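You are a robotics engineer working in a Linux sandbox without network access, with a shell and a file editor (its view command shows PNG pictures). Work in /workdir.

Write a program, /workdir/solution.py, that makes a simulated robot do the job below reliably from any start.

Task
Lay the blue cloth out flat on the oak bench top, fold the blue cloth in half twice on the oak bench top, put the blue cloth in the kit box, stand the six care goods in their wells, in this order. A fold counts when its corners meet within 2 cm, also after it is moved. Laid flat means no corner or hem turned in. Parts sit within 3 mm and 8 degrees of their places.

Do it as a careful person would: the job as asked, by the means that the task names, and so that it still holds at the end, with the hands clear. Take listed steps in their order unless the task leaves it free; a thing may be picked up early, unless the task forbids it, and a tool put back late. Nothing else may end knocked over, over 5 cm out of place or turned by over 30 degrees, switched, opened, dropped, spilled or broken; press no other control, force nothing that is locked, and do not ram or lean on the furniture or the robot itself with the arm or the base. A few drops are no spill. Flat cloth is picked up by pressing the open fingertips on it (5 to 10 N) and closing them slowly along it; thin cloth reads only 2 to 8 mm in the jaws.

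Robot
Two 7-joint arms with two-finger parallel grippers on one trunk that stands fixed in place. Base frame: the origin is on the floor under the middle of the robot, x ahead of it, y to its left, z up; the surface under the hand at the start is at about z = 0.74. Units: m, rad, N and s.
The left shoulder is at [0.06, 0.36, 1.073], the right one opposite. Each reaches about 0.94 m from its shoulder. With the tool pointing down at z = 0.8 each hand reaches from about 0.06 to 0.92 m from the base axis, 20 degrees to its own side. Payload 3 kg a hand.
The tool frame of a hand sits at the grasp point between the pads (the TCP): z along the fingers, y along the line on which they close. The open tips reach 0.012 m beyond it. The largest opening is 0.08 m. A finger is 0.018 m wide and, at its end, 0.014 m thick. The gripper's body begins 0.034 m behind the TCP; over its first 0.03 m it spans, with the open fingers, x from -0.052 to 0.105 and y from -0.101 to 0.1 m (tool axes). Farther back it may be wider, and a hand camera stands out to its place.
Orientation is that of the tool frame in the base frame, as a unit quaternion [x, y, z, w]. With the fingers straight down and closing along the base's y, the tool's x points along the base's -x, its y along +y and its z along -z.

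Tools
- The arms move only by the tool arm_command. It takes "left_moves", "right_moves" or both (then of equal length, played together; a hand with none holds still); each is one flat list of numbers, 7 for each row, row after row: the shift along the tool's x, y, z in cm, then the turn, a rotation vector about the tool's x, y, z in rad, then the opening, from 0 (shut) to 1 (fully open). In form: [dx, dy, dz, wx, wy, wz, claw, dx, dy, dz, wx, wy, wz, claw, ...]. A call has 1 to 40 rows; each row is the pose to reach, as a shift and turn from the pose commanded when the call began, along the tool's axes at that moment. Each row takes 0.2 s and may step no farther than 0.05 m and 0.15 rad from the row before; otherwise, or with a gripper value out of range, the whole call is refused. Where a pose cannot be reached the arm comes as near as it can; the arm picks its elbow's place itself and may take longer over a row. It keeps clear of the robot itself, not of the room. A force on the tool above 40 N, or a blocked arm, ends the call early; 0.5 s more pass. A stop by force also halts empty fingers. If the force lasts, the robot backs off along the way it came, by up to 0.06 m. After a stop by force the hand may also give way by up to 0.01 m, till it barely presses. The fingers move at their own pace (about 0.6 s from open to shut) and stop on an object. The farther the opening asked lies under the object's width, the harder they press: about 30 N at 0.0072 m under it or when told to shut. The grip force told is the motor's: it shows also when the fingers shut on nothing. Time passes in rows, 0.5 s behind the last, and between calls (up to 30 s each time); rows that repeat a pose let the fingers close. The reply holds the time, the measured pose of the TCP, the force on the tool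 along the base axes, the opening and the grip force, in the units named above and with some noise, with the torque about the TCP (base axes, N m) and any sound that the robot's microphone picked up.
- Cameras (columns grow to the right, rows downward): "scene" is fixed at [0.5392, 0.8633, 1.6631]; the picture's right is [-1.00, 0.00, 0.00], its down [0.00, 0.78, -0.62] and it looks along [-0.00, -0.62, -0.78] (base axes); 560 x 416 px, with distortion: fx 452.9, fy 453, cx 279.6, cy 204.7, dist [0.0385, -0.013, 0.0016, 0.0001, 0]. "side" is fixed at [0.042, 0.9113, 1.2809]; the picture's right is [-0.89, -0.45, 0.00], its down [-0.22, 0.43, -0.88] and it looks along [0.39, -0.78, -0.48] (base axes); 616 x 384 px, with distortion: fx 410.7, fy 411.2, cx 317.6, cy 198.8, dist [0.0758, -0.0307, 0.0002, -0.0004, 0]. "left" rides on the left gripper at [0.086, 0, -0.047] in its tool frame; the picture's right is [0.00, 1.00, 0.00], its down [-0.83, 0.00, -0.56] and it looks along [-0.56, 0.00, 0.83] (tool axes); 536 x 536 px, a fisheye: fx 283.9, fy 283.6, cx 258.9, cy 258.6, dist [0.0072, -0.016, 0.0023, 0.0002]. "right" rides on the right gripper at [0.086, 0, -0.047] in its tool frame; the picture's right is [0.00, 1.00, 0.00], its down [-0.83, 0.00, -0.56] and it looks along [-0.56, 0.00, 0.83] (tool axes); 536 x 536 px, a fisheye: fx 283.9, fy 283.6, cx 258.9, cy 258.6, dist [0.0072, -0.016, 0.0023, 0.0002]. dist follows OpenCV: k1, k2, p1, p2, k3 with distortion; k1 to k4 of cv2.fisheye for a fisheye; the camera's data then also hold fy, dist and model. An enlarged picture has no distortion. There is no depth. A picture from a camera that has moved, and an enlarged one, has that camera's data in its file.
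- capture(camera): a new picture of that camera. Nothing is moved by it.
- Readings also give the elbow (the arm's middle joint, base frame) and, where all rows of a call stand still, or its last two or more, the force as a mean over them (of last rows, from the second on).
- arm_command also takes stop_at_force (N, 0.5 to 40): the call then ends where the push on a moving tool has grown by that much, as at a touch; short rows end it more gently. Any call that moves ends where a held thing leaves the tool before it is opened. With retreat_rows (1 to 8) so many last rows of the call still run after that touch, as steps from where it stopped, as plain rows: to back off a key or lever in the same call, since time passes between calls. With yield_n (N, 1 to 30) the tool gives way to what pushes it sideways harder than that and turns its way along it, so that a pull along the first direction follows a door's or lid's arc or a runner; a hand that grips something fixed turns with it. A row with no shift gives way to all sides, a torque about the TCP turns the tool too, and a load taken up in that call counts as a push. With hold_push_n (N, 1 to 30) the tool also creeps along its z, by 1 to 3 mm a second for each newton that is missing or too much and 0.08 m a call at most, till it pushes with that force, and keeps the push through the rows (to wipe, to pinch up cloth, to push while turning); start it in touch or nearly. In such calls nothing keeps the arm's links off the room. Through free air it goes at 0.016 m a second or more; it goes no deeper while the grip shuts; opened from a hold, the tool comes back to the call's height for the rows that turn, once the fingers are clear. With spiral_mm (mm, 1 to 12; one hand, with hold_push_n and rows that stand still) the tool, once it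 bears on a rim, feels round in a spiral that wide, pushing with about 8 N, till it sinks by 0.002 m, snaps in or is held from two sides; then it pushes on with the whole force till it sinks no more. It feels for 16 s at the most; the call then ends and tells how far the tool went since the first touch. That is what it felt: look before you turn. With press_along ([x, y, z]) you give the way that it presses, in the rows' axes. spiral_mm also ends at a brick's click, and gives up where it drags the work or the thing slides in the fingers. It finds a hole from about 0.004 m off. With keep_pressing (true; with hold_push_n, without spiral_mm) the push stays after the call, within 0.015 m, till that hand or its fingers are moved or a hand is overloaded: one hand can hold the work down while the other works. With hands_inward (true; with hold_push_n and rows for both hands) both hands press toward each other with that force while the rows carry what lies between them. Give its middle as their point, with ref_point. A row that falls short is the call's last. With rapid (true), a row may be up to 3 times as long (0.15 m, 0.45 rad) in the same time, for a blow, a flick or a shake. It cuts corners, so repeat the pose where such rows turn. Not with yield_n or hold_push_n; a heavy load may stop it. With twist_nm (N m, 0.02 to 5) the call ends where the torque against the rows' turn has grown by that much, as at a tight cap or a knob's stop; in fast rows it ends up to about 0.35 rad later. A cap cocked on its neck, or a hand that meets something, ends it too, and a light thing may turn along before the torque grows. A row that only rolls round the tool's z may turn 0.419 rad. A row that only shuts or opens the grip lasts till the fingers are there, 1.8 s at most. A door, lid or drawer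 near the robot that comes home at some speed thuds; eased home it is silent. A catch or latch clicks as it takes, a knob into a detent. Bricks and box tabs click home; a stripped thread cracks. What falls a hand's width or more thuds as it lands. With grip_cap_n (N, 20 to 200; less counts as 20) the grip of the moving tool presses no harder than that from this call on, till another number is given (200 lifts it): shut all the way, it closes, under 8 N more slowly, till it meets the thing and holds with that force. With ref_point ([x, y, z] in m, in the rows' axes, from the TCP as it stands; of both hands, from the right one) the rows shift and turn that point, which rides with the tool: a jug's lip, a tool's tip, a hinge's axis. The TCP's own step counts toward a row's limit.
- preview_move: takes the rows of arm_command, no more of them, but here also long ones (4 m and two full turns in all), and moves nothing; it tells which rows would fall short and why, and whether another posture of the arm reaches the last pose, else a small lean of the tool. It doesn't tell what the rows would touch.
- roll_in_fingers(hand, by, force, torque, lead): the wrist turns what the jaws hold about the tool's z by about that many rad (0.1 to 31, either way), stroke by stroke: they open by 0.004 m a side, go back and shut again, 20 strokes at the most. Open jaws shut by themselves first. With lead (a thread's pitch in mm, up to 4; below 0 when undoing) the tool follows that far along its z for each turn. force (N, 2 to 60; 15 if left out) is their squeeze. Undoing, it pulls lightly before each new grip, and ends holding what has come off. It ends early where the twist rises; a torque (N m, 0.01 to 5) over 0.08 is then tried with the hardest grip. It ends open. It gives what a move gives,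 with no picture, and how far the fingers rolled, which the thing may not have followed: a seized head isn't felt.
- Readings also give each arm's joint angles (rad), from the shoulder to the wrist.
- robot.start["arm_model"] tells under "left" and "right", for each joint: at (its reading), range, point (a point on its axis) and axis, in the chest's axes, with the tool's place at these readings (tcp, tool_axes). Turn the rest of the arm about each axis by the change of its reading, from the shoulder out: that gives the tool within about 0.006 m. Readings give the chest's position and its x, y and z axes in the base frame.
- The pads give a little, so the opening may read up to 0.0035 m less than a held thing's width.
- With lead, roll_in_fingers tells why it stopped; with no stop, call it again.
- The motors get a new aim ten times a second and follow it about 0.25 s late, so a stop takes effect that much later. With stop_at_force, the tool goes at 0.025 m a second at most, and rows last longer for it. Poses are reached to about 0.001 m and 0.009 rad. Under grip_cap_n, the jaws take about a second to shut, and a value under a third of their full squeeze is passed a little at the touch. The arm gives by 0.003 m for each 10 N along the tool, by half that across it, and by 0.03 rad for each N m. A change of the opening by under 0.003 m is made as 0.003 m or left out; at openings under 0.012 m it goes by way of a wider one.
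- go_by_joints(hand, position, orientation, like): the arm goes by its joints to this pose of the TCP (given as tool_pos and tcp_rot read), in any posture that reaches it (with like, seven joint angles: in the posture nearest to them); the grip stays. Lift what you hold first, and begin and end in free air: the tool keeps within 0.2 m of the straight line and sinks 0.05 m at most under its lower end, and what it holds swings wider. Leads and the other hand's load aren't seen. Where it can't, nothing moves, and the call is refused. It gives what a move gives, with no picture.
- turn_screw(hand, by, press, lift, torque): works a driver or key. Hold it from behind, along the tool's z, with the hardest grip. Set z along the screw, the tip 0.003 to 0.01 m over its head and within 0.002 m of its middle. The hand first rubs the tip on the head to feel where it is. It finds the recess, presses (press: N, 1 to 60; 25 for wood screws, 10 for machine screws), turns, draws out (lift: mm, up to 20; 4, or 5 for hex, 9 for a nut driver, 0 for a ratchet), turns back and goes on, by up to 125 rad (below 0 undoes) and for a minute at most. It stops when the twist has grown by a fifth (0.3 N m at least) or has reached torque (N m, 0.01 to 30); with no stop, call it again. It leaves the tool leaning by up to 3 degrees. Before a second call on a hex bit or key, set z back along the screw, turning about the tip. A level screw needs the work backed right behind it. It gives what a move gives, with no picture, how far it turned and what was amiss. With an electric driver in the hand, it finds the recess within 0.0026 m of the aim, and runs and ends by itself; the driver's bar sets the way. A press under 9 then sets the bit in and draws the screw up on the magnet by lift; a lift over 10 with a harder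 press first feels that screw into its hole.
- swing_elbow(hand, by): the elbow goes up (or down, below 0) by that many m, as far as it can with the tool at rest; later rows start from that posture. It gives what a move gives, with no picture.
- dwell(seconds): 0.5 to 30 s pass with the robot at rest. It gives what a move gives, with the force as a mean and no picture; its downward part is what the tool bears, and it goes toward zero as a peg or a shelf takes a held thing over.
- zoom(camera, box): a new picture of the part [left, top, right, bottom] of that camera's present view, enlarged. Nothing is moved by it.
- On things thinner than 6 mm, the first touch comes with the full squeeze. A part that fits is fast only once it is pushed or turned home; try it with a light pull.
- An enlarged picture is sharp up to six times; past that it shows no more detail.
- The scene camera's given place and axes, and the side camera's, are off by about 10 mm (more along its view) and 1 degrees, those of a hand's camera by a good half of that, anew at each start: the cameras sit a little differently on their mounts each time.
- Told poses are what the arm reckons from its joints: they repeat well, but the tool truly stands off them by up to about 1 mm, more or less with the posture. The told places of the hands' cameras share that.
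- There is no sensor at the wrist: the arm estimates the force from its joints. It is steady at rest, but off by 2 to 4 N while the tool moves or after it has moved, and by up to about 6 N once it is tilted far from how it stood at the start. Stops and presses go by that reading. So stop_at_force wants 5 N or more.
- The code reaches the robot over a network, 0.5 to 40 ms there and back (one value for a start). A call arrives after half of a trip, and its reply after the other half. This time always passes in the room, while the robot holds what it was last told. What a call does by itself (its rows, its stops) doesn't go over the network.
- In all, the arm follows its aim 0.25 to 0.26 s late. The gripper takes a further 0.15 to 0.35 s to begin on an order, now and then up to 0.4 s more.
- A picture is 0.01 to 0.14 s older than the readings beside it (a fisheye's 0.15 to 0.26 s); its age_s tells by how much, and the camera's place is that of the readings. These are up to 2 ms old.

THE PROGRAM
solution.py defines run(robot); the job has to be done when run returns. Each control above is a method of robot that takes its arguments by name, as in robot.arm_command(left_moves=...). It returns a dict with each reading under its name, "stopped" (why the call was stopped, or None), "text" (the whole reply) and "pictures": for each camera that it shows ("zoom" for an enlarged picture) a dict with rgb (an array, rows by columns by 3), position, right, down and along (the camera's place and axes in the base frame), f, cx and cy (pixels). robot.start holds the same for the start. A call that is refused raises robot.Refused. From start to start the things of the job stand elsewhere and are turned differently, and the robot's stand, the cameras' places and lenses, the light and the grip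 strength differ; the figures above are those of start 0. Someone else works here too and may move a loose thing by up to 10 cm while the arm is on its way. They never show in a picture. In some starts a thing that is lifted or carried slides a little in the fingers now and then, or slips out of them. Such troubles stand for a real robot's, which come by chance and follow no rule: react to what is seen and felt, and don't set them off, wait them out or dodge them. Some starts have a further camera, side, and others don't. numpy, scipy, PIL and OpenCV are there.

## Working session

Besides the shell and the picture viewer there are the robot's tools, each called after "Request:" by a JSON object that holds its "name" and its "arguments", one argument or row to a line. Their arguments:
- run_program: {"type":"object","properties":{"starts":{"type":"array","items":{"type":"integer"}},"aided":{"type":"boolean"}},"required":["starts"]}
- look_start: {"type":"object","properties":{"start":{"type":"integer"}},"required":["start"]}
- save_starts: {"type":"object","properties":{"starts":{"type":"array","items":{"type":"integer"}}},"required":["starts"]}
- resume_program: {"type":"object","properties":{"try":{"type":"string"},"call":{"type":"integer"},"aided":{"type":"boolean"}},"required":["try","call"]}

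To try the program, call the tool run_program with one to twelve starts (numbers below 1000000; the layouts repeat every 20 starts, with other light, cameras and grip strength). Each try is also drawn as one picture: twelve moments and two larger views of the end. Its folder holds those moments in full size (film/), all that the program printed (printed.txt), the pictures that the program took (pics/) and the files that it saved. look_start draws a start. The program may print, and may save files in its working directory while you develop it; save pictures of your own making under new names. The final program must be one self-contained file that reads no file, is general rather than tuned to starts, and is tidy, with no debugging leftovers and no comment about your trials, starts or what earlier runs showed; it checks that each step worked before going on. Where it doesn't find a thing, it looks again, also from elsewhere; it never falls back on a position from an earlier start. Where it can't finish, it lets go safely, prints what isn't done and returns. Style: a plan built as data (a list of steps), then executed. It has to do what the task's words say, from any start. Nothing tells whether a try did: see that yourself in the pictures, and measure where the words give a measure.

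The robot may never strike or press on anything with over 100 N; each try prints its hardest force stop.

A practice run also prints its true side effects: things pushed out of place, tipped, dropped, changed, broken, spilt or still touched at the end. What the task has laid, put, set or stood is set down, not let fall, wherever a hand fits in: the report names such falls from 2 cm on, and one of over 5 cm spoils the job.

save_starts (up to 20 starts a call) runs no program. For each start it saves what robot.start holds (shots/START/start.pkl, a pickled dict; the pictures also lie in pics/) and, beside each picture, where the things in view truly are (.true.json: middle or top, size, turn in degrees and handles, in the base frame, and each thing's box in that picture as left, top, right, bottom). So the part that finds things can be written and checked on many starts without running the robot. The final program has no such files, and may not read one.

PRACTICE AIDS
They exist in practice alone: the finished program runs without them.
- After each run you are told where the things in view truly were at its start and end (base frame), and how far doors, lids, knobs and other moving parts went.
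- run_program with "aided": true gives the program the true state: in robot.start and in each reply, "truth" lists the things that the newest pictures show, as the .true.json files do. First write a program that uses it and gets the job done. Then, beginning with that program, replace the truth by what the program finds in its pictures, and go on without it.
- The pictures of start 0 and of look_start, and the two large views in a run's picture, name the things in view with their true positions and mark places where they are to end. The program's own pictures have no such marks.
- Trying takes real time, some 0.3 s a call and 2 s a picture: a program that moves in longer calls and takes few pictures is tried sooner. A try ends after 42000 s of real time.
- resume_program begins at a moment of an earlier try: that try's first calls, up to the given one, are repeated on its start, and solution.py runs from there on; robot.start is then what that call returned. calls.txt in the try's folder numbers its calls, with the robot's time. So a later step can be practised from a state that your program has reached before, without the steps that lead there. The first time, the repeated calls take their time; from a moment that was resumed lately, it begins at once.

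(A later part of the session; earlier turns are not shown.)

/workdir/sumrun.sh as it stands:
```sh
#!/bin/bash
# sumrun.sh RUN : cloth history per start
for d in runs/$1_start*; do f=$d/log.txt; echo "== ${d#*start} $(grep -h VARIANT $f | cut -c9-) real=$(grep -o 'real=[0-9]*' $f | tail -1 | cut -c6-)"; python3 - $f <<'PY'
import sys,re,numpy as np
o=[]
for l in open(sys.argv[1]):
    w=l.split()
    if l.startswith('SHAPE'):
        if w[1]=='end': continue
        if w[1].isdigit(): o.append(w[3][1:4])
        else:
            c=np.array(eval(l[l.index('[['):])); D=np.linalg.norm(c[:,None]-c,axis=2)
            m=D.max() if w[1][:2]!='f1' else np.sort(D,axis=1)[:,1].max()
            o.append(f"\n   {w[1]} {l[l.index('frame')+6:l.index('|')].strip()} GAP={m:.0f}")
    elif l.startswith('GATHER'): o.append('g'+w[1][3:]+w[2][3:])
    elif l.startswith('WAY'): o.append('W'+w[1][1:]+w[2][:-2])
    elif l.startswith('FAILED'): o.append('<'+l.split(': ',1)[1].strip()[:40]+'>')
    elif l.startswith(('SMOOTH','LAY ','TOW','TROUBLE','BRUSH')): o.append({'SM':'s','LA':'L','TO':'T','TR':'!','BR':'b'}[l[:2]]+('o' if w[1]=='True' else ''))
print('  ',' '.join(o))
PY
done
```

Request:
{"name": "run_program", "arguments": {
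  "starts": [169,170,171,172,173,174,175,176,177,178,179,180],
  "aided": true
}}

```text
start 169: the program ran to its end; ended at 1236 s after 564 calls; force stops 0; side effects: none; picture: runs/117_start169/film.png
truly, at the start (base frame, m): blue cloth middle [0.584, 0.232, 0.756], its own corners [[0.508, 0.314, 0.753], [0.561, 0.233, 0.741], [0.592, 0.089, 0.741], [0.651, 0.296, 0.741]], 31% lying open; oak bench top top [0.64, -0.09, 0.74], turned -90.0 degrees; kit box top [0.55, -0.268, 0.744], turned -90.0 degrees; teal wash bottle middle [0.352, -0.225, 0.775], turned 7.0 degrees; yellow wax stick middle [0.411, -0.225, 0.768], turned 156.0 degrees; pink polish jar middle [0.434, -0.123, 0.761], turned 100.0 degrees; red dusting brush middle [0.387, -0.48, 0.768], turned -18.0 degrees; green silk reel middle [0.317, -0.292, 0.763], turned 80.0 degrees; purple pearl vial middle [0.385, -0.341, 0.765], turned 173.0 degrees; navy kit box middle [0.55, -0.32, 0.753], turned -90.0 degrees; purple seed bead jar middle [0.925, 0.23, 0.782], turned -81.0 degrees; green seed bead jar middle [0.935, 0.32, 0.782], turned -90.0 degrees
truly, at the end (base frame, m): blue cloth middle [0.468, 0.086, 0.743], its own corners [[0.554, -0.034, 0.741], [0.52, 0.236, 0.742], [0.497, 0.153, 0.747], [0.518, -0.04, 0.75]], 48% lying open; oak bench top top [0.64, -0.09, 0.74], turned -90.0 degrees; kit box top [0.55, -0.268, 0.744], turned -90.0 degrees; teal wash bottle middle [0.352, -0.225, 0.775], turned 7.0 degrees; yellow wax stick middle [0.411, -0.225, 0.768], turned 156.0 degrees; pink polish jar middle [0.489, -0.539, 0.761], turned 33.0 degrees; red dusting brush middle [0.387, -0.48, 0.768], turned -18.0 degrees; green silk reel middle [0.317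, -0.292, 0.763], turned 80.0 degrees; purple pearl vial middle [0.385, -0.341, 0.765], turned 173.0 degrees; navy kit box middle [0.55, -0.32, 0.753], turned -90.0 degrees; orange seed bead jar middle [0.92, 0.41, 0.782], turned -99.0 degrees; green seed bead jar middle [0.935, 0.32, 0.782], turned -90.0 degrees
while spreading the cloth: stopped on the way: stopped in row 2 (right hand): the arm was blocked; the commanded pose is now the measured one
could not put the cloth in the kit box: the cloth has not stayed folded

start 170: the program ran to its end; ended at 1273 s after 575 calls; force stops 3, the hardest at 40 N; side effects: none; picture: runs/117_start170/film.png
truly, at the start (base frame, m): blue cloth middle [0.641, 0.133, 0.757], its own corners [[0.541, 0.146, 0.747], [0.625, 0.119, 0.741], [0.672, 0.08, 0.757], [0.672, 0.227, 0.741]], 29% lying open; oak bench top top [0.74, -0.14, 0.74], turned -90.0 degrees; kit box top [0.65, -0.318, 0.744], turned -90.0 degrees; teal wash bottle middle [0.438, -0.357, 0.775], turned -147.0 degrees; yellow wax stick middle [0.558, -0.622, 0.768], turned -147.0 degrees; pink polish jar middle [0.459, -0.272, 0.761], turned 156.0 degrees; red dusting brush middle [0.603, -0.543, 0.768], turned -23.0 degrees; green silk reel middle [0.499, -0.127, 0.763], turned 114.0 degrees; purple pearl vial middle [0.517, -0.513, 0.765], turned -130.0 degrees; navy kit box middle [0.65, -0.37, 0.753], turned -90.0 degrees
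truly, at the end (base frame, m): blue cloth middle [0.562, 0.078, 0.742], its own corners [[0.419, 0.213, 0.746], [0.434, -0.056, 0.759], [0.71, -0.055, 0.741], [0.695, 0.223, 0.741]], 95% lying open; oak bench top top [0.74, -0.14, 0.74], turned -90.0 degrees; kit box top [0.65, -0.318, 0.744], turned -90.0 degrees; teal wash bottle middle [0.438, -0.357, 0.775], turned -147.0 degrees; yellow wax stick middle [0.558, -0.622, 0.768], turned -147.0 degrees; pink polish jar middle [0.459, -0.272, 0.761], turned 156.0 degrees; red dusting brush middle [0.603, -0.543, 0.768], turned -23.0 degrees; green silk reel middle [0.702, -0.595, 0.763], turned 66.0 degrees; purple pearl vial middle [0.517, -0.513, 0.765], turned -130.0 degrees; navy kit box middle [0.65, -0.37, 0.753], turned -90.0 degrees
while spreading the cloth: the cloth is not in the fingers
while spreading the cloth: the cloth is not in the fingers
while spreading the cloth: the cloth is not in the fingers
while spreading the cloth: the cloth is not in the fingers

start 171: the program ran to its end; ended at 1252 s after 564 calls; force stops 1, the hardest at 40 N; side effects: none; picture: runs/117_start171/film.png
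truly, at the start (base frame, m): blue cloth middle [0.533, 0.17, 0.757], its own corners [[0.439, 0.212, 0.746], [0.51, 0.169, 0.742], [0.549, 0.03, 0.742], [0.609, 0.223, 0.741]], 31% lying open; oak bench top top [0.64, -0.14, 0.74], turned -90.0 degrees; kit box top [0.55, -0.318, 0.744], turned -90.0 degrees; teal wash bottle middle [0.34, -0.265, 0.775], turned -128.0 degrees; yellow wax stick middle [0.327, -0.552, 0.768], turned -123.0 degrees; pink polish jar middle [0.409, -0.449, 0.761], turned 142.0 degrees; red dusting brush middle [0.374, -0.387, 0.768], turned -31.0 degrees; green silk reel middle [0.375, -0.648, 0.763], turned -165.0 degrees; purple pearl vial middle [0.455, -0.073, 0.765], turned -166.0 degrees; navy kit box middle [0.55, -0.37, 0.753], turned -90.0 degrees
truly, at the end (base frame, m): blue cloth middle [0.487, 0.101, 0.746], its own corners [[0.531, 0.016, 0.755], [0.494, -0.019, 0.745], [0.634, 0.183, 0.749], [0.465, 0.228, 0.743]], 55% lying open; oak bench top top [0.64, -0.14, 0.74], turned -90.0 degrees; kit box top [0.55, -0.318, 0.744], turned -90.0 degrees; teal wash bottle middle [0.34, -0.265, 0.775], turned -128.0 degrees; yellow wax stick middle [0.327, -0.552, 0.768], turned -123.0 degrees; pink polish jar middle [0.409, -0.449, 0.761], turned 142.0 degrees; red dusting brush middle [0.374, -0.387, 0.768], turned -31.0 degrees; green silk reel middle [0.375, -0.648, 0.763], turned -165.0 degrees; purple pearl vial middle [0.49, -0.589, 0.765], turned 129.0 degrees; navy kit box middle [0.55, -0.37, 0.753], turned -90.0 degrees; orange seed bead jar middle [0.92, 0.36, 0.782], turned -99.0 degrees
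while spreading the cloth: the cloth is not in the fingers

start 172: the program ran to its end; ended at 1947 s after 1192 calls; force stops 0; side effects: none; picture: runs/117_start172/film.png
truly, at the start (base frame, m): blue cloth middle [0.696, 0.382, 0.759], its own corners [[0.611, 0.443, 0.751], [0.672, 0.391, 0.741], [0.667, 0.324, 0.753], [0.773, 0.479, 0.741]], 32% lying open; oak bench top top [0.79, 0.01, 0.74], turned -90.0 degrees; kit box top [0.7, -0.168, 0.744], turned -90.0 degrees; teal wash bottle middle [0.643, 0.089, 0.775], turned 47.0 degrees; yellow wax stick middle [0.518, -0.219, 0.768], turned 27.0 degrees; pink polish jar middle [0.568, -0.428, 0.761], turned 144.0 degrees; red dusting brush middle [0.514, -0.387, 0.768], turned 4.0 degrees; green silk reel middle [0.552, -0.097, 0.763], turned 155.0 degrees; purple pearl vial middle [0.483, -0.304, 0.765], turned -70.0 degrees; navy kit box middle [0.7, -0.22, 0.753], turned -90.0 degrees
truly, at the end (base frame, m): blue cloth middle [0.681, 0.13, 0.741], its own corners [[0.536, 0.272, 0.742], [0.543, -0.017, 0.744], [0.828, -0.007, 0.745], [0.821, 0.277, 0.742]], 99% lying open; oak bench top top [0.79, 0.01, 0.74], turned -90.0 degrees; kit box top [0.7, -0.168, 0.744], turned -90.0 degrees; teal wash bottle middle [0.792, -0.401, 0.775], turned -62.0 degrees; yellow wax stick middle [0.518, -0.219, 0.768], turned 27.0 degrees; pink polish jar middle [0.568, -0.428, 0.761], turned 144.0 degrees; red dusting brush middle [0.514, -0.387, 0.768], turned 4.0 degrees; green silk reel middle [0.721, -0.444, 0.753], turned 88.0 degrees; purple pearl vial middle [0.483, -0.304, 0.765], turned -70.0 degrees; navy kit box middle [0.7, -0.22, 0.753], turned -90.0 degrees
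t to be seen from the side
while spreading the cloth: the hands cannot both reach the cloth
could not fold the cloth in half: the cloth is not to be seen from the side
while spreading the cloth: the hands cannot both reach the cloth
could not fold the cloth in half: the cloth is not to be seen from the side
while spreading the cloth: the hands cannot both reach the cloth
could not fold the cloth in half: the cloth is not to be seen from the side
while spreading the cloth: the hands cannot both reach the cloth
could not fold the cloth in half: the cloth is not to be seen from the side
while spreading the cloth: the hands cannot both reach the cloth
could not fold the cloth in half: the cloth is not to be seen from the side
while spreading the cloth: the hands cannot both reach the cloth
could not fold the cloth in half: the cloth is not to be seen from the side
while spreading the cloth: the hands cannot both reach the cloth
could not fold the cloth in half: the cloth is not to be seen from the side
while spreading the cloth: the hands cannot both reach the cloth
could not fold the cloth in half: the cloth is not to be seen from the side
while spreading the cloth: the hands cannot both reach the cloth
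could not fold the cloth in half: the cloth is not to be seen from the side
while spreading the cloth: the hands cannot both reach the cloth
could not fold the cloth in half: the cloth is not to be seen from the side
while spreading the cloth: the hands cannot both reach the cloth
could not fold the cloth in half: the cloth is not to be seen from the side
while spreading the cloth: the hands cannot both reach the cloth
could not fold the cloth in half: the cloth is not to be seen from the side
while spreading the cloth: the hands cannot both reach the cloth
could not fold the cloth in half: the cloth is not to be seen from the side
while spreading the cloth: the hands cannot both reach the cloth
could not fold the cloth in half: the cloth is not to be seen from the side
while spreading the cloth: the hands cannot both reach the cloth
could not fold the cloth in half: the cloth is not to be seen from the side
could not fold the cloth in half: the cloth is not to be seen from the side
while spreading the cloth: the hands cannot both reach the cloth
could not fold the cloth in half: the cloth is not to be seen from the side
while spreading the cloth: the hands cannot both reach the cloth
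could not fold the cloth in half: the cloth is not to be seen from the side

start 173: the program ran to its end; ended at 1343 s after 605 calls; force stops 0; side effects: none; picture: runs/117_start173/film.png
truly, at the start (base frame, m): blue cloth middle [0.685, 0.319, 0.758], its own corners [[0.607, 0.379, 0.76], [0.66, 0.32, 0.741], [0.645, 0.234, 0.742], [0.757, 0.397, 0.742]], 29% lying open; oak bench top top [0.79, -0.04, 0.74], turned -90.0 degrees; kit box top [0.7, -0.218, 0.744], turned -90.0 degrees; teal wash bottle middle [0.534, -0.465, 0.775], turned 65.0 degrees; yellow wax stick middle [0.46, -0.355, 0.768], turned 57.0 degrees; pink polish jar middle [0.53, -0.217, 0.761], turned 150.0 degrees; red dusting brush middle [0.492, -0.405, 0.768], turned -17.0 degrees; green silk reel middle [0.546, -0.378, 0.763], turned -158.0 degrees; purple pearl vial middle [0.55, -0.116, 0.765], turned -31.0 degrees; navy kit box middle [0.7, -0.27, 0.753], turned -90.0 degrees
truly, at the end (base frame, m): blue cloth middle [0.514, 0.151, 0.744], its own corners [[0.494, -0.054, 0.741], [0.617, 0.15, 0.741], [0.443, 0.337, 0.765], [0.63, 0.162, 0.753]], 50% lying open; oak bench top top [0.79, -0.04, 0.74], turned -90.0 degrees; kit box top [0.7, -0.218, 0.744], turned -90.0 degrees; teal wash bottle middle [0.534, -0.465, 0.775], turned 65.0 degrees; yellow wax stick middle [0.46, -0.355, 0.768], turned 57.0 degrees; pink polish jar middle [0.53, -0.217, 0.761], turned 150.0 degrees; red dusting brush middle [0.492, -0.405, 0.768], turned -17.0 degrees; green silk reel middle [0.546, -0.378, 0.763], turned -158.0 degrees; purple pearl vial middle [0.649, -0.486, 0.765], turned -47.0 degrees; navy kit box middle [0.7, -0.27, 0.753], turned -90.0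 degrees
while spreading the cloth: the left hand fell short
could not fold the cloth in half again: the quarters do not lie on each other
while spreading the cloth: the cloth is not in the fingers

start 174: the program ran to its end; ended at 1263 s after 588 calls; force stops 2, the hardest at 40 N; side effects: none; picture: runs/117_start174/film.png
truly, at the start (base frame, m): blue cloth middle [0.588, 0.299, 0.759], its own corners [[0.49, 0.338, 0.746], [0.573, 0.29, 0.741], [0.641, 0.175, 0.773], [0.635, 0.4, 0.741]], 31% lying open; oak bench top top [0.69, -0.09, 0.74], turned -90.0 degrees; kit box top [0.6, -0.268, 0.744], turned -90.0 degrees; teal wash bottle middle [0.427, -0.377, 0.775], turned -166.0 degrees; yellow wax stick middle [0.442, -0.305, 0.768], turned 26.0 degrees; pink polish jar middle [0.447, -0.185, 0.761], turned -3.0 degrees; red dusting brush middle [0.449, -0.51, 0.768], turned 3.0 degrees; green silk reel middle [0.375, -0.416, 0.763], turned 30.0 degrees; purple pearl vial middle [0.505, -0.043, 0.765], turned 12.0 degrees; navy kit box middle [0.6, -0.32, 0.753], turned -90.0 degrees
truly, at the end (base frame, m): blue cloth middle [0.535, 0.09, 0.743], its own corners [[0.655, 0.241, 0.741], [0.393, 0.215, 0.751], [0.401, -0.06, 0.746], [0.66, -0.019, 0.753]], 91% lying open; oak bench top top [0.69, -0.09, 0.74], turned -90.0 degrees; kit box top [0.6, -0.268, 0.744], turned -90.0 degrees; teal wash bottle middle [0.427, -0.377, 0.775], turned -166.0 degrees; yellow wax stick middle [0.442, -0.305, 0.768], turned 26.0 degrees; pink polish jar middle [0.447, -0.185, 0.761], turned -3.0 degrees; red dusting brush middle [0.449, -0.51, 0.768], turned 3.0 degrees; green silk reel middle [0.375, -0.416, 0.763], turned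 30.0 degrees; purple pearl vial middle [0.563, -0.541, 0.765], turned -42.0 degrees; navy kit box middle [0.6, -0.32, 0.753], turned -90.0 degrees
while spreading the cloth: stopped on the way: stopped in row 2 (right hand): the arm was blocked; the commanded pose is now the measured one

start 175: the program ran to its end; ended at 1058 s after 440 calls; force stops 0; side effects: none; picture: runs/117_start175/film.png
truly, at the start (base frame, m): blue cloth middle [0.677, 0.316, 0.76], its own corners [[0.601, 0.383, 0.754], [0.661, 0.314, 0.742], [0.638, 0.249, 0.754], [0.753, 0.364, 0.741]], 25% lying open; oak bench top top [0.79, -0.04, 0.74], turned -90.0 degrees; kit box top [0.7, -0.218, 0.744], turned -90.0 degrees; teal wash bottle middle [0.629, -0.538, 0.775], turned 134.0 degrees; yellow wax stick middle [0.567, -0.274, 0.768], turned 173.0 degrees; pink polish jar middle [0.503, -0.189, 0.761], turned -16.0 degrees; red dusting brush middle [0.473, -0.366, 0.768], turned 14.0 degrees; green silk reel middle [0.614, -0.08, 0.763], turned 30.0 degrees; purple pearl vial middle [0.569, -0.452, 0.765], turned 172.0 degrees; navy kit box middle [0.7, -0.27, 0.753], turned -90.0 degrees
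truly, at the end (base frame, m): blue cloth middle [0.53, 0.042, 0.746], its own corners [[0.493, 0.013, 0.763], [0.558, 0.02, 0.743], [0.494, 0.209, 0.741], [0.654, 0.023, 0.751]], 42% lying open; oak bench top top [0.79, -0.04, 0.74], turned -90.0 degrees; kit box top [0.7, -0.218, 0.744], turned -90.0 degrees; teal wash bottle middle [0.629, -0.538, 0.775], turned 134.0 degrees; yellow wax stick middle [0.567, -0.274, 0.768], turned 173.0 degrees; pink polish jar middle [0.503, -0.189, 0.761], turned -16.0 degrees; red dusting brush middle [0.473, -0.366, 0.768], turned 14.0 degrees; green silk reel middle [0.741, -0.488, 0.763], turned -16.0 degrees; purple pearl vial middle [0.569, -0.452, 0.765], turned 172.0 degrees; navy kit box middle [0.7, -0.27, 0.753], turned -90.0 degrees
could not get the green silk reel out of the cloth's way: the green silk reel was not where it had been seen
while spreading the cloth: stopped on the way: stopped in row 2 (right hand): the arm was blocked (hand on the other arm); the commanded pose is now the measured one
while spreading the cloth: the cloth is not in the fingers
while spreading the cloth: the left hand fell short
while spreading the cloth: the cloth is not in the fingers

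start 176: the program ran to its end; ended at 1167 s after 535 calls; force stops 1, the hardest at 40 N; side effects: none; picture: runs/117_start176/film.png
truly, at the start (base frame, m): blue cloth middle [0.58, 0.122, 0.759], its own corners [[0.49, 0.161, 0.746], [0.555, 0.113, 0.741], [0.558, 0.06, 0.741], [0.643, 0.226, 0.742]], 28% lying open; oak bench top top [0.64, -0.19, 0.74], turned -90.0 degrees; kit box top [0.55, -0.368, 0.744], turned -90.0 degrees; teal wash bottle middle [0.397, -0.269, 0.775], turned -92.0 degrees; yellow wax stick middle [0.33, -0.369, 0.768], turned 71.0 degrees; pink polish jar middle [0.39, -0.493, 0.761], turned 126.0 degrees; red dusting brush middle [0.488, -0.602, 0.768], turned -29.0 degrees; green silk reel middle [0.382, -0.63, 0.763], turned -2.0 degrees; purple pearl vial middle [0.423, -0.76, 0.765], turned -21.0 degrees; navy kit box middle [0.55, -0.42, 0.753], turned -90.0 degrees
truly, at the end (base frame, m): blue cloth middle [0.632, 0.123, 0.745], its own corners [[0.692, -0.06, 0.741], [0.524, 0.142, 0.742], [0.687, 0.277, 0.766], [0.519, 0.132, 0.747]], 39% lying open; oak bench top top [0.64, -0.19, 0.74], turned -90.0 degrees; kit box top [0.55, -0.368, 0.744], turned -90.0 degrees; teal wash bottle middle [0.397, -0.269, 0.775], turned -92.0 degrees; yellow wax stick middle [0.33, -0.369, 0.768], turned 71.0 degrees; pink polish jar middle [0.39, -0.493, 0.761], turned 126.0 degrees; red dusting brush middle [0.488, -0.602, 0.768], turned -29.0 degrees; green silk reel middle [0.382, -0.63, 0.763], turned -2.0 degrees; purple pearl vial middle [0.423, -0.76, 0.765], turned -21.0 degrees; navy kit box middle [0.55, -0.42, 0.753], turned -90.0 degrees; orange seed bead jar middle [0.92, 0.31, 0.782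], turned -99.0 degrees
while spreading the cloth: the cloth is not in the fingers
could not put the cloth in the kit box: the cloth has not stayed folded

start 177: the program ran to its end; ended at 1272 s after 612 calls; force stops 3, the hardest at 80 N; side effects: none; picture: runs/117_start177/film.png
truly, at the start (base frame, m): blue cloth middle [0.541, 0.432, 0.757], its own corners [[0.441, 0.451, 0.766], [0.514, 0.42, 0.742], [0.547, 0.33, 0.755], [0.595, 0.526, 0.741]], 27% lying open; oak bench top top [0.64, 0.06, 0.74], turned -90.0 degrees; kit box top [0.55, -0.118, 0.744], turned -90.0 degrees; teal wash bottle middle [0.382, -0.184, 0.775], turned -36.0 degrees; yellow wax stick middle [0.518, -0.381, 0.768], turned 64.0 degrees; pink polish jar middle [0.429, 0.098, 0.761], turned 82.0 degrees; red dusting brush middle [0.475, -0.379, 0.768], turned -8.0 degrees; green silk reel middle [0.386, -0.44, 0.763], turned -28.0 degrees; purple pearl vial middle [0.439, -0.375, 0.765], turned 109.0 degrees; navy kit box middle [0.55, -0.17, 0.753], turned -90.0 degrees
truly, at the end (base frame, m): blue cloth middle [0.643, 0.147, 0.75], its own corners [[0.567, 0.163, 0.743], [0.577, 0.185, 0.743], [0.549, 0.149, 0.747], [0.656, 0.288, 0.748]], 28% lying open; oak bench top top [0.64, 0.06, 0.74], turned -90.0 degrees; kit box top [0.55, -0.118, 0.744], turned -90.0 degrees; teal wash bottle middle [0.382, -0.184, 0.775], turned -36.0 degrees; yellow wax stick middle [0.518, -0.381, 0.768], turned 64.0 degrees; pink polish jar middle [0.632, -0.39, 0.761], turned 28.0 degrees; red dusting brush middle [0.475, -0.379, 0.768], turned -8.0 degrees; green silk reel middle [0.386, -0.44, 0.763], turned -28.0 degrees; purple pearl vial middle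 [0.439, -0.375, 0.765], turned 109.0 degrees; navy kit box middle [0.55, -0.17, 0.753], turned -90.0 degrees; purple seed bead jar middle [0.925, 0.38, 0.782], turned -81.0 degrees
while spreading the cloth: the cloth is not in the fingers
while spreading the cloth: stopped on the way: stopped in row 4 (right hand): the arm was blocked (forearm on something outside); the commanded pose is now the measured one
while spreading the cloth: stopped on the way: stopped in row 3 (right hand): the arm was blocked (forearm on something outside); the commanded pose is now the measured one
while spreading the cloth: stopped on the way: stopped in row 3 (right hand): the arm was blocked; the commanded pose is now the measured one
while spreading the cloth: stopped on the way: stopped in row 3 (right hand): the arm was blocked; the commanded pose is now the measured one
while spreading the cloth: stopped on the way: stopped in row 3 (right hand): the arm was blocked (forearm on something outside); the commanded pose is now the measured one
while spreading the cloth: stopped on the way: stopped in row 4 (right hand): the arm was blocked (forearm on something outside); the commanded pose is now the measured one
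while spreading the cloth: stopped on the way: stopped in row 3 (right hand): the arm was blocked (forearm on something outside); the commanded pose is now the measured one
while spreading the cloth: stopped on the way: stopped in row 3 (right hand): the arm was blocked; the commanded pose is now the measured one
while spreading the cloth: stopped on the way: stopped in row 3 (right hand): the arm was blocked (forearm on something outside); the commanded pose is now the measured one
while spreading the cloth: stopped on the way: stopped in row 3 (right hand): the arm was blocked (forearm on something outside); the commanded pose is now the measured one
while spreading the cloth: the hands cannot both reach the cloth
could not put the cloth in the kit box: the cloth has not stayed folded

start 178: the program ran to its end; ended at 1302 s after 617 calls; force stops 2, the hardest at 48 N; side effects: none; picture: runs/117_start178/film.png
truly, at the start (base frame, m): blue cloth middle [0.644, 0.336, 0.758], its own corners [[0.549, 0.361, 0.762], [0.623, 0.332, 0.741], [0.618, 0.275, 0.755], [0.681, 0.448, 0.741]], 29% lying open; oak bench top top [0.69, 0.01, 0.74], turned -90.0 degrees; kit box top [0.6, -0.168, 0.744], turned -90.0 degrees; teal wash bottle middle [0.533, -0.497, 0.775], turned 136.0 degrees; yellow wax stick middle [0.396, -0.26, 0.768], turned -74.0 degrees; pink polish jar middle [0.565, -0.009, 0.761], turned -105.0 degrees; red dusting brush middle [0.407, -0.408, 0.768], turned -8.0 degrees; green silk reel middle [0.446, -0.416, 0.763], turned 88.0 degrees; purple pearl vial middle [0.474, -0.211, 0.765], turned 117.0 degrees; navy kit box middle [0.6, -0.22, 0.753], turned -90.0 degrees; purple seed bead jar middle [0.975, 0.33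, 0.782], turned -81.0 degrees
truly, at the end (base frame, m): blue cloth middle [0.627, 0.04, 0.746], its own corners [[0.586, -0.006, 0.741], [0.691, 0.007, 0.756], [0.783, 0.142, 0.741], [0.507, 0.176, 0.752]], 69% lying open; oak bench top top [0.69, 0.01, 0.74], turned -90.0 degrees; kit box top [0.6, -0.168, 0.744], turned -90.0 degrees; teal wash bottle middle [0.533, -0.497, 0.775], turned 136.0 degrees; yellow wax stick middle [0.396, -0.26, 0.768], turned -74.0 degrees; pink polish jar middle [0.641, -0.439, 0.761], turned -148.0 degrees; red dusting brush middle [0.407, -0.408, 0.768], turned -8.0 degrees; green silk reel middle [0.446, -0.416, 0.763], turned 88.0 degrees; purple pearl vial middle [0.474, -0.211, 0.765], turned 117.0 degrees; navy kit box middle [0.6, -0.22, 0.753], turned -90.0 degrees
could not fold the cloth in half again: the quarters do not lie on each other
while spreading the cloth: the cloth is not in the fingers
while spreading the cloth: the hands cannot both reach the cloth
while spreading the cloth: the hands cannot both reach the cloth
while spreading the cloth: the hands cannot both reach the cloth

start 179: the program ran to its end; ended at 1351 s after 601 calls; force stops 0; side effects: none; picture: runs/117_start179/film.png
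truly, at the start (base frame, m): blue cloth middle [0.611, 0.202, 0.758], its own corners [[0.538, 0.257, 0.745], [0.604, 0.197, 0.741], [0.569, 0.162, 0.75], [0.68, 0.276, 0.741]], 25% lying open; oak bench top top [0.64, -0.09, 0.74], turned -90.0 degrees; kit box top [0.55, -0.268, 0.744], turned -90.0 degrees; teal wash bottle middle [0.343, -0.332, 0.775], turned 171.0 degrees; yellow wax stick middle [0.415, -0.397, 0.768], turned -124.0 degrees; pink polish jar middle [0.356, -0.255, 0.761], turned 15.0 degrees; red dusting brush middle [0.393, -0.468, 0.768], turned 23.0 degrees; green silk reel middle [0.34, -0.553, 0.763], turned 96.0 degrees; purple pearl vial middle [0.439, -0.517, 0.765], turned -50.0 degrees; navy kit box middle [0.55, -0.32, 0.753], turned -90.0 degrees
truly, at the end (base frame, m): blue cloth middle [0.547, -0.26, 0.749], its own corners [[0.601, -0.186, 0.752], [0.606, -0.185, 0.747], [0.609, -0.186, 0.746], [0.613, -0.186, 0.745]], 25% lying open; oak bench top top [0.64, -0.09, 0.74], turned -90.0 degrees; kit box top [0.55, -0.268, 0.744], turned -90.0 degrees; teal wash bottle middle [0.343, -0.332, 0.775], turned 171.0 degrees; yellow wax stick middle [0.415, -0.397, 0.768], turned -124.0 degrees; pink polish jar middle [0.356, -0.255, 0.761], turned 15.0 degrees; red dusting brush middle [0.393, -0.468, 0.768], turned 23.0 degrees; green silk reel middle [0.34, -0.553, 0.763], turned 96.0 degrees; purple pearl vial middle [0.439, -0.517, 0.765], turned -50.0 degrees; navy kit box middle [0.55, -0.32, 0.753], turned -90.0 degrees; orange seed bead jar middle [0.92, 0.41, 0.782], turned -99.0 degrees; green seed bead jar middle [0.935, 0.32, 0.782], turned -90.0 degrees
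while spreading the cloth: the cloth is not in the fingers

start 180: the program ran to its end; ended at 1141 s after 482 calls; force stops 0; side effects: none; picture: runs/117_start180/film.png
truly, at the start (base frame, m): blue cloth middle [0.616, 0.327, 0.76], its own corners [[0.531, 0.369, 0.746], [0.606, 0.312, 0.741], [0.586, 0.268, 0.743], [0.659, 0.414, 0.741]], 24% lying open; oak bench top top [0.69, -0.04, 0.74], turned -90.0 degrees; kit box top [0.6, -0.218, 0.744], turned -90.0 degrees; teal wash bottle middle [0.465, -0.134, 0.775], turned -50.0 degrees; yellow wax stick middle [0.522, -0.01, 0.768], turned 143.0 degrees; pink polish jar middle [0.406, -0.254, 0.761], turned -122.0 degrees; red dusting brush middle [0.379, -0.425, 0.768], turned 6.0 degrees; green silk reel middle [0.481, -0.507, 0.763], turned 149.0 degrees; purple pearl vial middle [0.374, -0.196, 0.765], turned 101.0 degrees; navy kit box middle [0.6, -0.27, 0.753], turned -90.0 degrees
truly, at the end (base frame, m): blue cloth middle [0.553, 0.067, 0.742], its own corners [[0.694, 0.201, 0.746], [0.659, -0.052, 0.741], [0.407, -0.067, 0.741], [0.419, 0.207, 0.748]], 92% lying open; oak bench top top [0.69, -0.04, 0.74], turned -90.0 degrees; kit box top [0.6, -0.218, 0.744], turned -90.0 degrees; teal wash bottle middle [0.761, -0.376, 0.775], turned -80.0 degrees; yellow wax stick middle [0.602, -0.486, 0.768], turned 93.0 degrees; pink polish jar middle [0.406, -0.254, 0.761], turned -122.0 degrees; red dusting brush middle [0.379, -0.425, 0.768], turned 6.0 degrees; green silk reel middle [0.481, -0.507, 0.763], turned 149.0 degrees; purple pearl vial middle [0.374, -0.196, 0.765], turned 101.0 degrees; navy kit box middle [0.6, -0.27, 0.753], turned -90.0 degrees
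while spreading the cloth: the cloth is not in the fingers
while spreading the cloth: the cloth is not in the fingers
while spreading the cloth: the cloth is not in the fingers
while spreading the cloth: the cloth is not in the fingers
while spreading the cloth: stopped on the way: stopped in row 2 (right hand): the arm was blocked; the commanded pose is now the measured one
```

```bash
cd /workdir; ./sumrun.sh 117 | cut -c1-600; python3 t68.py 117 | grep -v ' f3 '
```

```text
== 169 limit=52,loop=1,JUT=.024 real=3206
   .29 L .51 L .77 L ! .73 L .89 s .95 s .98 W-1 
   f1 [145 294] miss 8 GAP=10 
   f2 [147 148] miss 8 GAP=25 
   sm [147 149] miss 7 GAP=24 
   f3 [146 148] miss 5 GAP=24 
   box [148 156] miss 18 GAP=33 <the cloth has not stayed folded> .23 T .37 L .46 L .76 L .84 b .86 s .81 L .81 L .88 s .86 s .97 s .92 s .95 L .93 s .93 s .97 s .95 s .96 L .86 b .87 Lo .73 L .98 s .98 s .98 s .99 W-1 
   f1 [144 295] miss 6 GAP=12 
   f2 [144 148] miss 5 GAP=27 
   sm [144 149] miss 6 GAP=18 
   f3 [145 151] miss 6 GAP=19 
   box [149 151] miss 13 GAP=26 .23 T .32 L .33 L .42 L .42 L .47
== 170 limit=52,loop=1 real=3135
   .28 L .49 L .75 L .93 s .96 s .97 W-1 
   f1 [144 291] miss 7 GAP=18 
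   f2 [147 151] miss 6 GAP=22 
   sm [147 152] miss 6 GAP=14 
   f3 [147 151] miss 6 GAP=15 
   box [143 150] miss 15 GAP=15 .21 T .37 L .66 L .95 b .97 L .95 b .97 Lo .75 b .81 L ! .75 b .82 L .81 b .82 Lo .70 b .67 To .24 L .32 L .80 L ! .73 L .87 b .95 Lo .72 L .80 b .8 Lo .78 b .81 b .70 L ! .62 To .29 L .43 L .68 L .92 b .94 L .92 s .87 b .9 Lo .77 b .82 L ! .76 b .82 L .95 b .96
== 171 limit=52,loop=1 real=3201
   .30 L .44 L .86 L .90 s .91 s .91 s .92 L .93 s .91 s .95 s .97 W1 
   f1 [144 291] miss 6 GAP=9 
   f2 [146 147] miss 6 GAP=7 
   sm [146 148] miss 6 GAP=7 
   f3 [146 148] miss 6 GAP=8 
   box [145 147] miss 10 GAP=8 .24 T .29 L .37 L .68 L .94 s .92 b .92 Lo .80 b .81 b .81 L .94 s .97 b .97 s .98 W1 
   f1 [144 293] miss 4 GAP=11 
   f2 [148 152] miss 12 GAP=15 
   sm [148 152] miss 12 GAP=15 
   f3 [148 152] miss 12 GAP=13 
   box [143 144] miss 15 GAP=8 .22 T .28 L .32 L ! .30 L .71 L .92 s .95 s .97 W1 
   f1 [144 292] miss 5 GAP=6 
   f2 [147 148] miss 11 GAP=13 
   sm [146 148] miss 11 GAP=11 
   f3 [146 148] miss 12 GAP=12 
   box [144 149] miss 14 GAP=14 .24 T .36 L .55
== 172 limit=52,loop=1 real=3142
   <stopped on the way: stopped in row 10 (r> .30 T .32 L .63 L .82 L .94 s .94 s .97 <the cloth is not to be seen from the sid> .97 s .97 s .97 <the cloth is not to be seen from the sid> .97 s .98 s .97 <the cloth is not to be seen from the sid> .97 s .97 s .97 <the cloth is not to be seen from the sid> .97 s .97 s .97 <the cloth is not to be seen from the sid> .97 s .98 s .98 <the cloth is not to be seen from the sid> .97 s .97 s .97 <the cloth is not to be seen from the sid> .97 s .97 s .97 <the cloth is not to be seen from the sid> .97 s .97 s .97 <the cloth is not to be seen from the sid>
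== 173 limit=52,loop=1,JUT=.024 real=3185
   .27 L .57 L .94 s .88 s .94 s .86 L .85 b .87 L .95 s .94 s .95 s .93 s .95 L ! .26 L .56 L .95 s .98 s .98 W-1 
   f1 [143 287] miss 6 GAP=10 
   f2 [146 163] miss 9 GAP=36 <the quarters do not lie on each other> .28 L .39 L .59 L .87 b .85 L .94 s .93 s .95 s .96 s .97 L .93 b .96 s .97 s .98 s .98 s .98 L .92 b .96 Lo .75 b .76 L .96 s .98 b .98 s .98 W-1 
   f1 [144 294] miss 8 GAP=12 
   f2 [146 150] miss 6 GAP=18 
   sm [144 149] miss 5 GAP=18 
   f3 [145 150] miss 6 GAP=18 
   box [146 147] miss 13 GAP=18 .23 T .35 L ! .34 L .42 L .48
== 174 limit=52,loop=1 real=3170
   .29 L .69 L ! .67 L .62 L .90 s .90 s .95 s .91 s .94 L .94 s .92 s .94 s .93 s .94 L .90 b .92 Lo .80 L .91 s .92 s .96 W-1 
   f1 [144 292] miss 4 GAP=4 
   f2 [146 147] miss 5 GAP=14 
   sm [146 147] miss 5 GAP=12 
   f3 [147 147] miss 7 GAP=12 
   box [143 149] miss 16 GAP=15 .23 T .32 L .41 L .72 L .87 b .93 Lo .78 b .84 L .94 s .96 s .96 W-1 
   f1 [143 290] miss 5 GAP=12 
   f2 [145 147] miss 6 GAP=16 
   sm [146 147] miss 7 GAP=15 
   f3 [145 149] miss 7 GAP=16 
   box [142 146] miss 16 GAP=19 .23 T .25 L .35 L .45 L .86 L .95 s .93 s .94 s .92 s .94 L .90
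== 175 limit=52,loop=1 real=3165
   <the green silk reel was not where it had> .25 T .23 L .42 L ! .45 L .59 L .71 L .85 L .83 L .85 Lo .62 L ! .57 To .20 L .32 L .67 L ! .29 L .31 L .43 L .46 To .26 L .42 L .67 L .76 b .78 L .88 L .77 L .82 b .88 b .72 Lo .73 L ! .69 To .23 L .24 L .42
== 176 limit=52,loop=1 real=3124
   .28 L .75 L .95 s .99 s .99 W1 
   f1 [144 292] miss 7 GAP=4 
   f2 [147 148] miss 6 GAP=21 
   sm [147 149] miss 6 GAP=21 
   f3 [148 149] miss 6 GAP=21 
   box [149 152] miss 9 GAP=18 .25 T .28 L .29 L ! .37 L .44 L .56 L .97 s .97 s .98 W1 
   f1 [144 292] miss 8 GAP=5 
   f2 [146 149] miss 16 GAP=23 
   sm [146 148] miss 14 GAP=23 
   f3 [145 151] miss 17 GAP=23 
   box [146 156] miss 29 GAP=22 <the cloth has not stayed folded> .23 T .33 L .56 L .97 b .98 b .98 Lo .82 L .91 Lo .77 L .91 s .95 s .97 W-1 
   f1 [143 295] miss 10 GAP=17 
   f2 [147 148] miss 16 GAP=15 
   sm [147 148] miss 16 GAP=15 
   f3 [147 148] miss 16 GAP=14 
   box [150 154] miss 12 GAP=17 .26 T .34 L .22 L .35 L .39
== 177 limit=52,loop=1 real=3170
   .27 T .29 L .37 L .75 L .96 s .98 s .98 s .98 W1 
   f1 [144 290] miss 5 GAP=9 
   f2 [148 150] miss 8 GAP=19 
   sm [147 151] miss 8 GAP=18 
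   f3 [148 151] miss 10 GAP=18 
   box [150 150] miss 11 GAP=9 .24 T .28 L .32 L .42 L .47 L .64 L .61 L ! .55 L .89 b .92 b .86 Lo ! ! ! ! ! ! ! ! ! ! .78 L .89 s .86 s .94 s .91 s ! .90 L .91 b .90 b .80 L .87 b .90 Lo .71 b .75 L .93 s .97 s .98 W-1 
   f1 [143 294] miss 5 GAP=7 
   f2 [148 149] miss 13 GAP=20 
   sm [147 148] miss 12 GAP=20 
   f3 [146 148] miss 11 GAP=20 
   box [145 156] miss 37 GAP=43 <the cloth has not stayed folded> .23 T .23 L .27
== 178 limit=52,loop=1 real=3157
   .28 T .26 L .47 L .85 L .90 s .97 s .97 s .98 W-1 
   f1 [145 291] miss 7 GAP=14 
   f2 [145 149] miss 12 GAP=10 
   sm [146 149] miss 11 GAP=10 
   f3 [144 149] miss 13 GAP=10 
   box [147 149] miss 20 GAP=6 .24 T .30 L .38 L .76 L .76 L .94 s .93 s .98 W1 
   f1 [144 291] miss 4 GAP=12 
   f2 [147 159] miss 6 GAP=31 <the quarters do not lie on each other> .27 T .44 L ! .45 L .56 L .89 s ! .89 s .91 s ! .91 s ! .91 L .95 s .98 s .98 s .98 b .98 s .98 L .96 b .96 Lo .81 b .83 L .91 s .94 s .95 s .95 W-1 
   f1 [144 292] miss 6 GAP=16 
   f2 [146 149] miss 6 GAP=14 
   sm [146 148] miss 5 GAP=12 
   f3 [145 149] miss 5 GAP=12 
   box [146 148] miss 9 GAP=17 .23 T .38 L .46 L .70
== 179 limit=52,loop=1,JUT=.024 real=3362
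   .24 L .73 L .81 L .82 L .78 Lo .73 b .77 L ! .71 L .82 b .83 Lo .68 To .35 L .54 L .92 s .91 s .96 W-1 
   f1 [144 294] miss 4 GAP=10 
   f2 [147 148] miss 9 GAP=16 
   sm [147 147] miss 9 GAP=16 
   f3 [148 149] miss 7 GAP=16 
   box [146 149] miss 11 GAP=13 .24 T .30 L .31 L .49 L .45 L .74 L .87 s .86 s .90 b .90 L .98 b .98 Lo .79 b .77 b .83 L .98 s .99 s .99 W-1 
   f1 [145 295] miss 7 GAP=11 
   f2 [145 147] miss 6 GAP=12 
   sm [145 147] miss 5 GAP=9 
   f3 [147 149] miss 7 GAP=10 
   box [145 147] miss 13 GAP=13 .23 T .33 L .85 b .89 L .95 s .98 s .98 W-1 
   f1 [144 292] miss 4 GAP=6 
   f2 [145 146] miss 5 GAP=8 
   sm [145 147] miss 5 GAP=8 
   f3 [147 149] miss 5 GAP=8 
   box [144 146] miss 11 GAP=14
== 180 limit=52,loop=1,JUT=.024 real=3149
   .23 T .22 L .30 L ! .31 L .52 L .54 L ! .51 L .85 L .86 L .73 Lo .57 L .85 b .87 L .85 b .87 Lo .56 To .29 L .32 L ! .31 L .68 L ! .63 L .72 Lo .59 L .87 L .93 L .94 L ! .87 Lo .68 L .91 b .94 b .94 L .94 s .96 b .97 s .97 b .97 Lo .80 L .93
117_start169 -1 f2   25 [3, -5, 4]      [3, -7, 5]      [22, -9, 7]    
117_start169 -1 sm   24 [-5, -3, 3]     [-7, -3, 4]     [-11, -20, 6]  
117_start169 -1 box  33 [6, -2, 3]      [8, 3, 2]       [33, 1, 2]     
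117_start169 -1 f2   27 [-5, -5, 3]     [-3, -12, 5]    [16, 1, 19]    
117_start169 -1 sm   18 [-6, 5, 3]      [-12, 3, 4]     [-12, -7, 11]  
117_start169 -1 box  26 [2, 0, 5]       [6, -7, 4]      [23, -8, 9]    
117_start170 -1 f2   22 [0, -2, 8]      [-3, -7, 10]    [16, 0, 15]    
117_start170 -1 sm   14 [-1, 0, 7]      [-7, 3, 9]      [-9, -5, 10]   
117_start170 -1 box  15 [3, 2, 8]       [2, -1, 9]      [13, -2, 8]    
117_start171 1 f2    7 [-3, -1, 3]     [-4, -4, 4]     [-5, -1, 5]    
117_start171 1 sm    7 [3, 2, 3]       [4, 4, 4]       [5, 1, 4]      
117_start171 1 box   8 [0, 2, 4]       [-2, 3, 5]      [-1, 5, 6]     
117_start171 1 f2   15 [0, -3, 2]      [-7, -13, 1]    [-6, -8, 3]    
117_start171 1 sm   15 [0, 3, 1]       [7, 13, 1]      [6, 9, 2]      
117_start171 1 box   8 [3, 2, 1]       [0, 1, 2]       [5, 5, 3]      
117_start171 1 f2   13 [1, -5, 0]      [-8, -5, 6]     [-8, -1, 8]    
117_start171 1 sm   11 [-1, 5, 0]      [8, 5, 5]       [8, 2, 6]      
117_start171 1 box  14 [2, 0, 1]       [-6, 4, 8]      [-2, 10, 9]    
117_start173 -1 f2   35 [1, -2, 1]      [-33, 5, 8]     [-18, -1, 19]  
117_start173 -1 f2   18 [-5, -3, 8]     [-11, -3, 13]   [-7, 1, 17]    
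117_start173 -1 sm   18 [-4, 6, 5]      [-4, 12, 9]     [-1, 10, 15]   
117_start173 -1 box  18 [-1, 3, 8]      [-8, 1, 11]     [-1, 7, 17]    
117_start174 -1 f2   14 [-1, -1, 2]     [0, -1, 13]     [7, 0, 12]     
117_start174 -1 sm   12 [0, 1, 2]       [-1, 1, 12]     [-4, -5, 9]    
117_start174 -1 box  15 [-1, -1, 3]     [2, -4, 11]     [9, -9, 7]     
117_start174 -1 f2   16 [-3, -3, 7]     [4, -8, 1]      [6, -8, 13]    
117_start174 -1 sm   15 [-4, 3, 5]      [-9, -5, 1]     [-9, -6, 11]   
117_start174 -1 box  19 [0, -1, 8]      [9, -4, 2]      [12, -4, 14]   
117_start176 1 f2   21 [-5, -5, 1]     [-21, -2, 0]    [-21, -1, 2]   
117_start176 1 sm   21 [5, 5, 1]       [21, 2, 0]      [21, 1, 2]     
117_start176 1 box  18 [0, 1, 1]       [-16, 8, 1]     [-11, 8, 4]    
117_start176 1 f2   23 [3, -3, 0]      [-19, 2, 1]     [-14, 3, 6]    
117_start176 1 sm   23 [-3, 3, 0]      [19, -2, 0]     [13, -2, 5]    
117_start176 1 box  22 [1, -1, 0]      [-18, 10, 3]    [-8, 11, 7]    
117_start176 -1 f2   15 [-2, 12, 0]     [-11, 2, 6]     [-11, 4, 8]    
117_start176 -1 sm   15 [13, 2, 0]      [2, 11, 4]      [4, 11, 6]     
117_start176 -1 box  17 [-5, 16, 2]     [-11, 12, 4]    [-9, 12, 6]    
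117_start177 1 f2   18 [-6, -5, 0]     [-12, -13, 3]   [-12, -10, 7]  
117_start177 1 sm   17 [6, 4, 0]       [12, 12, 1]     [12, 9, 4]     
117_start177 1 box   9 [-5, 0, 0]      [-6, -7, 2]     [-5, -6, 4]    
117_start177 -1 f2   20 [-5, -3, 2]     [-19, 3, 6]     [-16, 8, 8]    
117_start177 -1 sm   20 [-4, 3, 2]      [-2, 20, 1]     [2, 19, 4]     
117_start177 -1 box  43 [-6, 4, 2]      [-23, 27, 0]    [-18, 39, 0]   
117_start178 -1 f2   10 [-2, -2, 0]     [-10, -3, 0]    [-5, -4, 2]    
117_start178 -1 sm   10 [-2, 1, 0]      [-4, 9, 0]      [-6, 5, 3]     
117_start178 -1 box   6 [0, 0, 1]       [-6, -1, 1]     [-2, 0, 3]     
117_start178 1 f2   31 [0, -1, 0]      [-31, 1, 0]     [-30, 0, 4]    
117_start178 -1 f2   14 [2, 2, 8]       [-6, -2, 13]    [-4, 3, 12]    
117_start178 -1 sm   12 [0, -1, 6]      [-3, 7, 9]      [1, 4, 9]      
117_start178 -1 box  16 [3, 6, 11]      [-2, 3, 15]     [2, 9, 13]     
117_start179 -1 f2   16 [2, -3, 1]      [-14, -3, -2]   [-11, -1, 10]  
117_start179 -1 sm   16 [-3, -2, 0]     [-4, 14, -2]    [-1, 12, 8]    
117_start179 -1 box  13 [0, 0, 1]       [-10, 0, -3]    [-7, 1, 10]    
117_start179 -1 f2   11 [6, -3, 5]      [2, -6, 9]      [6, -3, 9]     
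117_start179 -1 sm    9 [-3, -5, 3]     [-7, -1, 5]     [-6, -4, 5]    
117_start179 -1 box  13 [4, 1, 5]       [5, 1, 6]       [12, 1, 5]     
117_start179 -1 f2    8 [1, -3, 1]      [1, -7, 2]      [2, -5, 6]     
117_start179 -1 sm    8 [-3, -1, 1]     [-7, -1, 1]     [-6, -3, 5]    
117_start179 -1 box  14 [4, 0, 1]       [7, -1, 2]      [12, 0, 7]     
f2 [[-1.0, -2.0, 3.0], [-10.0, -4.0, 5.0], [-4.0, -2.0, 9.0]] [[3.0, 4.0, 3.0], [10.0, 5.0, 5.0], [13.0, 4.0, 5.0]]
sm [[-1.0, 2.0, 2.0], [0.0, 5.0, 4.0], [0.0, 2.0, 7.0]] [[4.0, 3.0, 2.0], [9.0, 7.0, 4.0], [9.0, 9.0, 3.0]]
f3 [[-1.0, -2.0, 3.0], [-7.0, -5.0, 4.0], [-3.0, -4.0, 7.0]] [[3.0, 4.0, 2.0], [8.0, 4.0, 4.0], [10.0, 5.0, 4.0]]
box [[1.0, 2.0, 3.0], [-4.0, 3.0, 4.0], [3.0, 4.0, 7.0]] [[3.0, 4.0, 3.0], [9.0, 8.0, 4.0], [12.0, 10.0, 4.0]]
```

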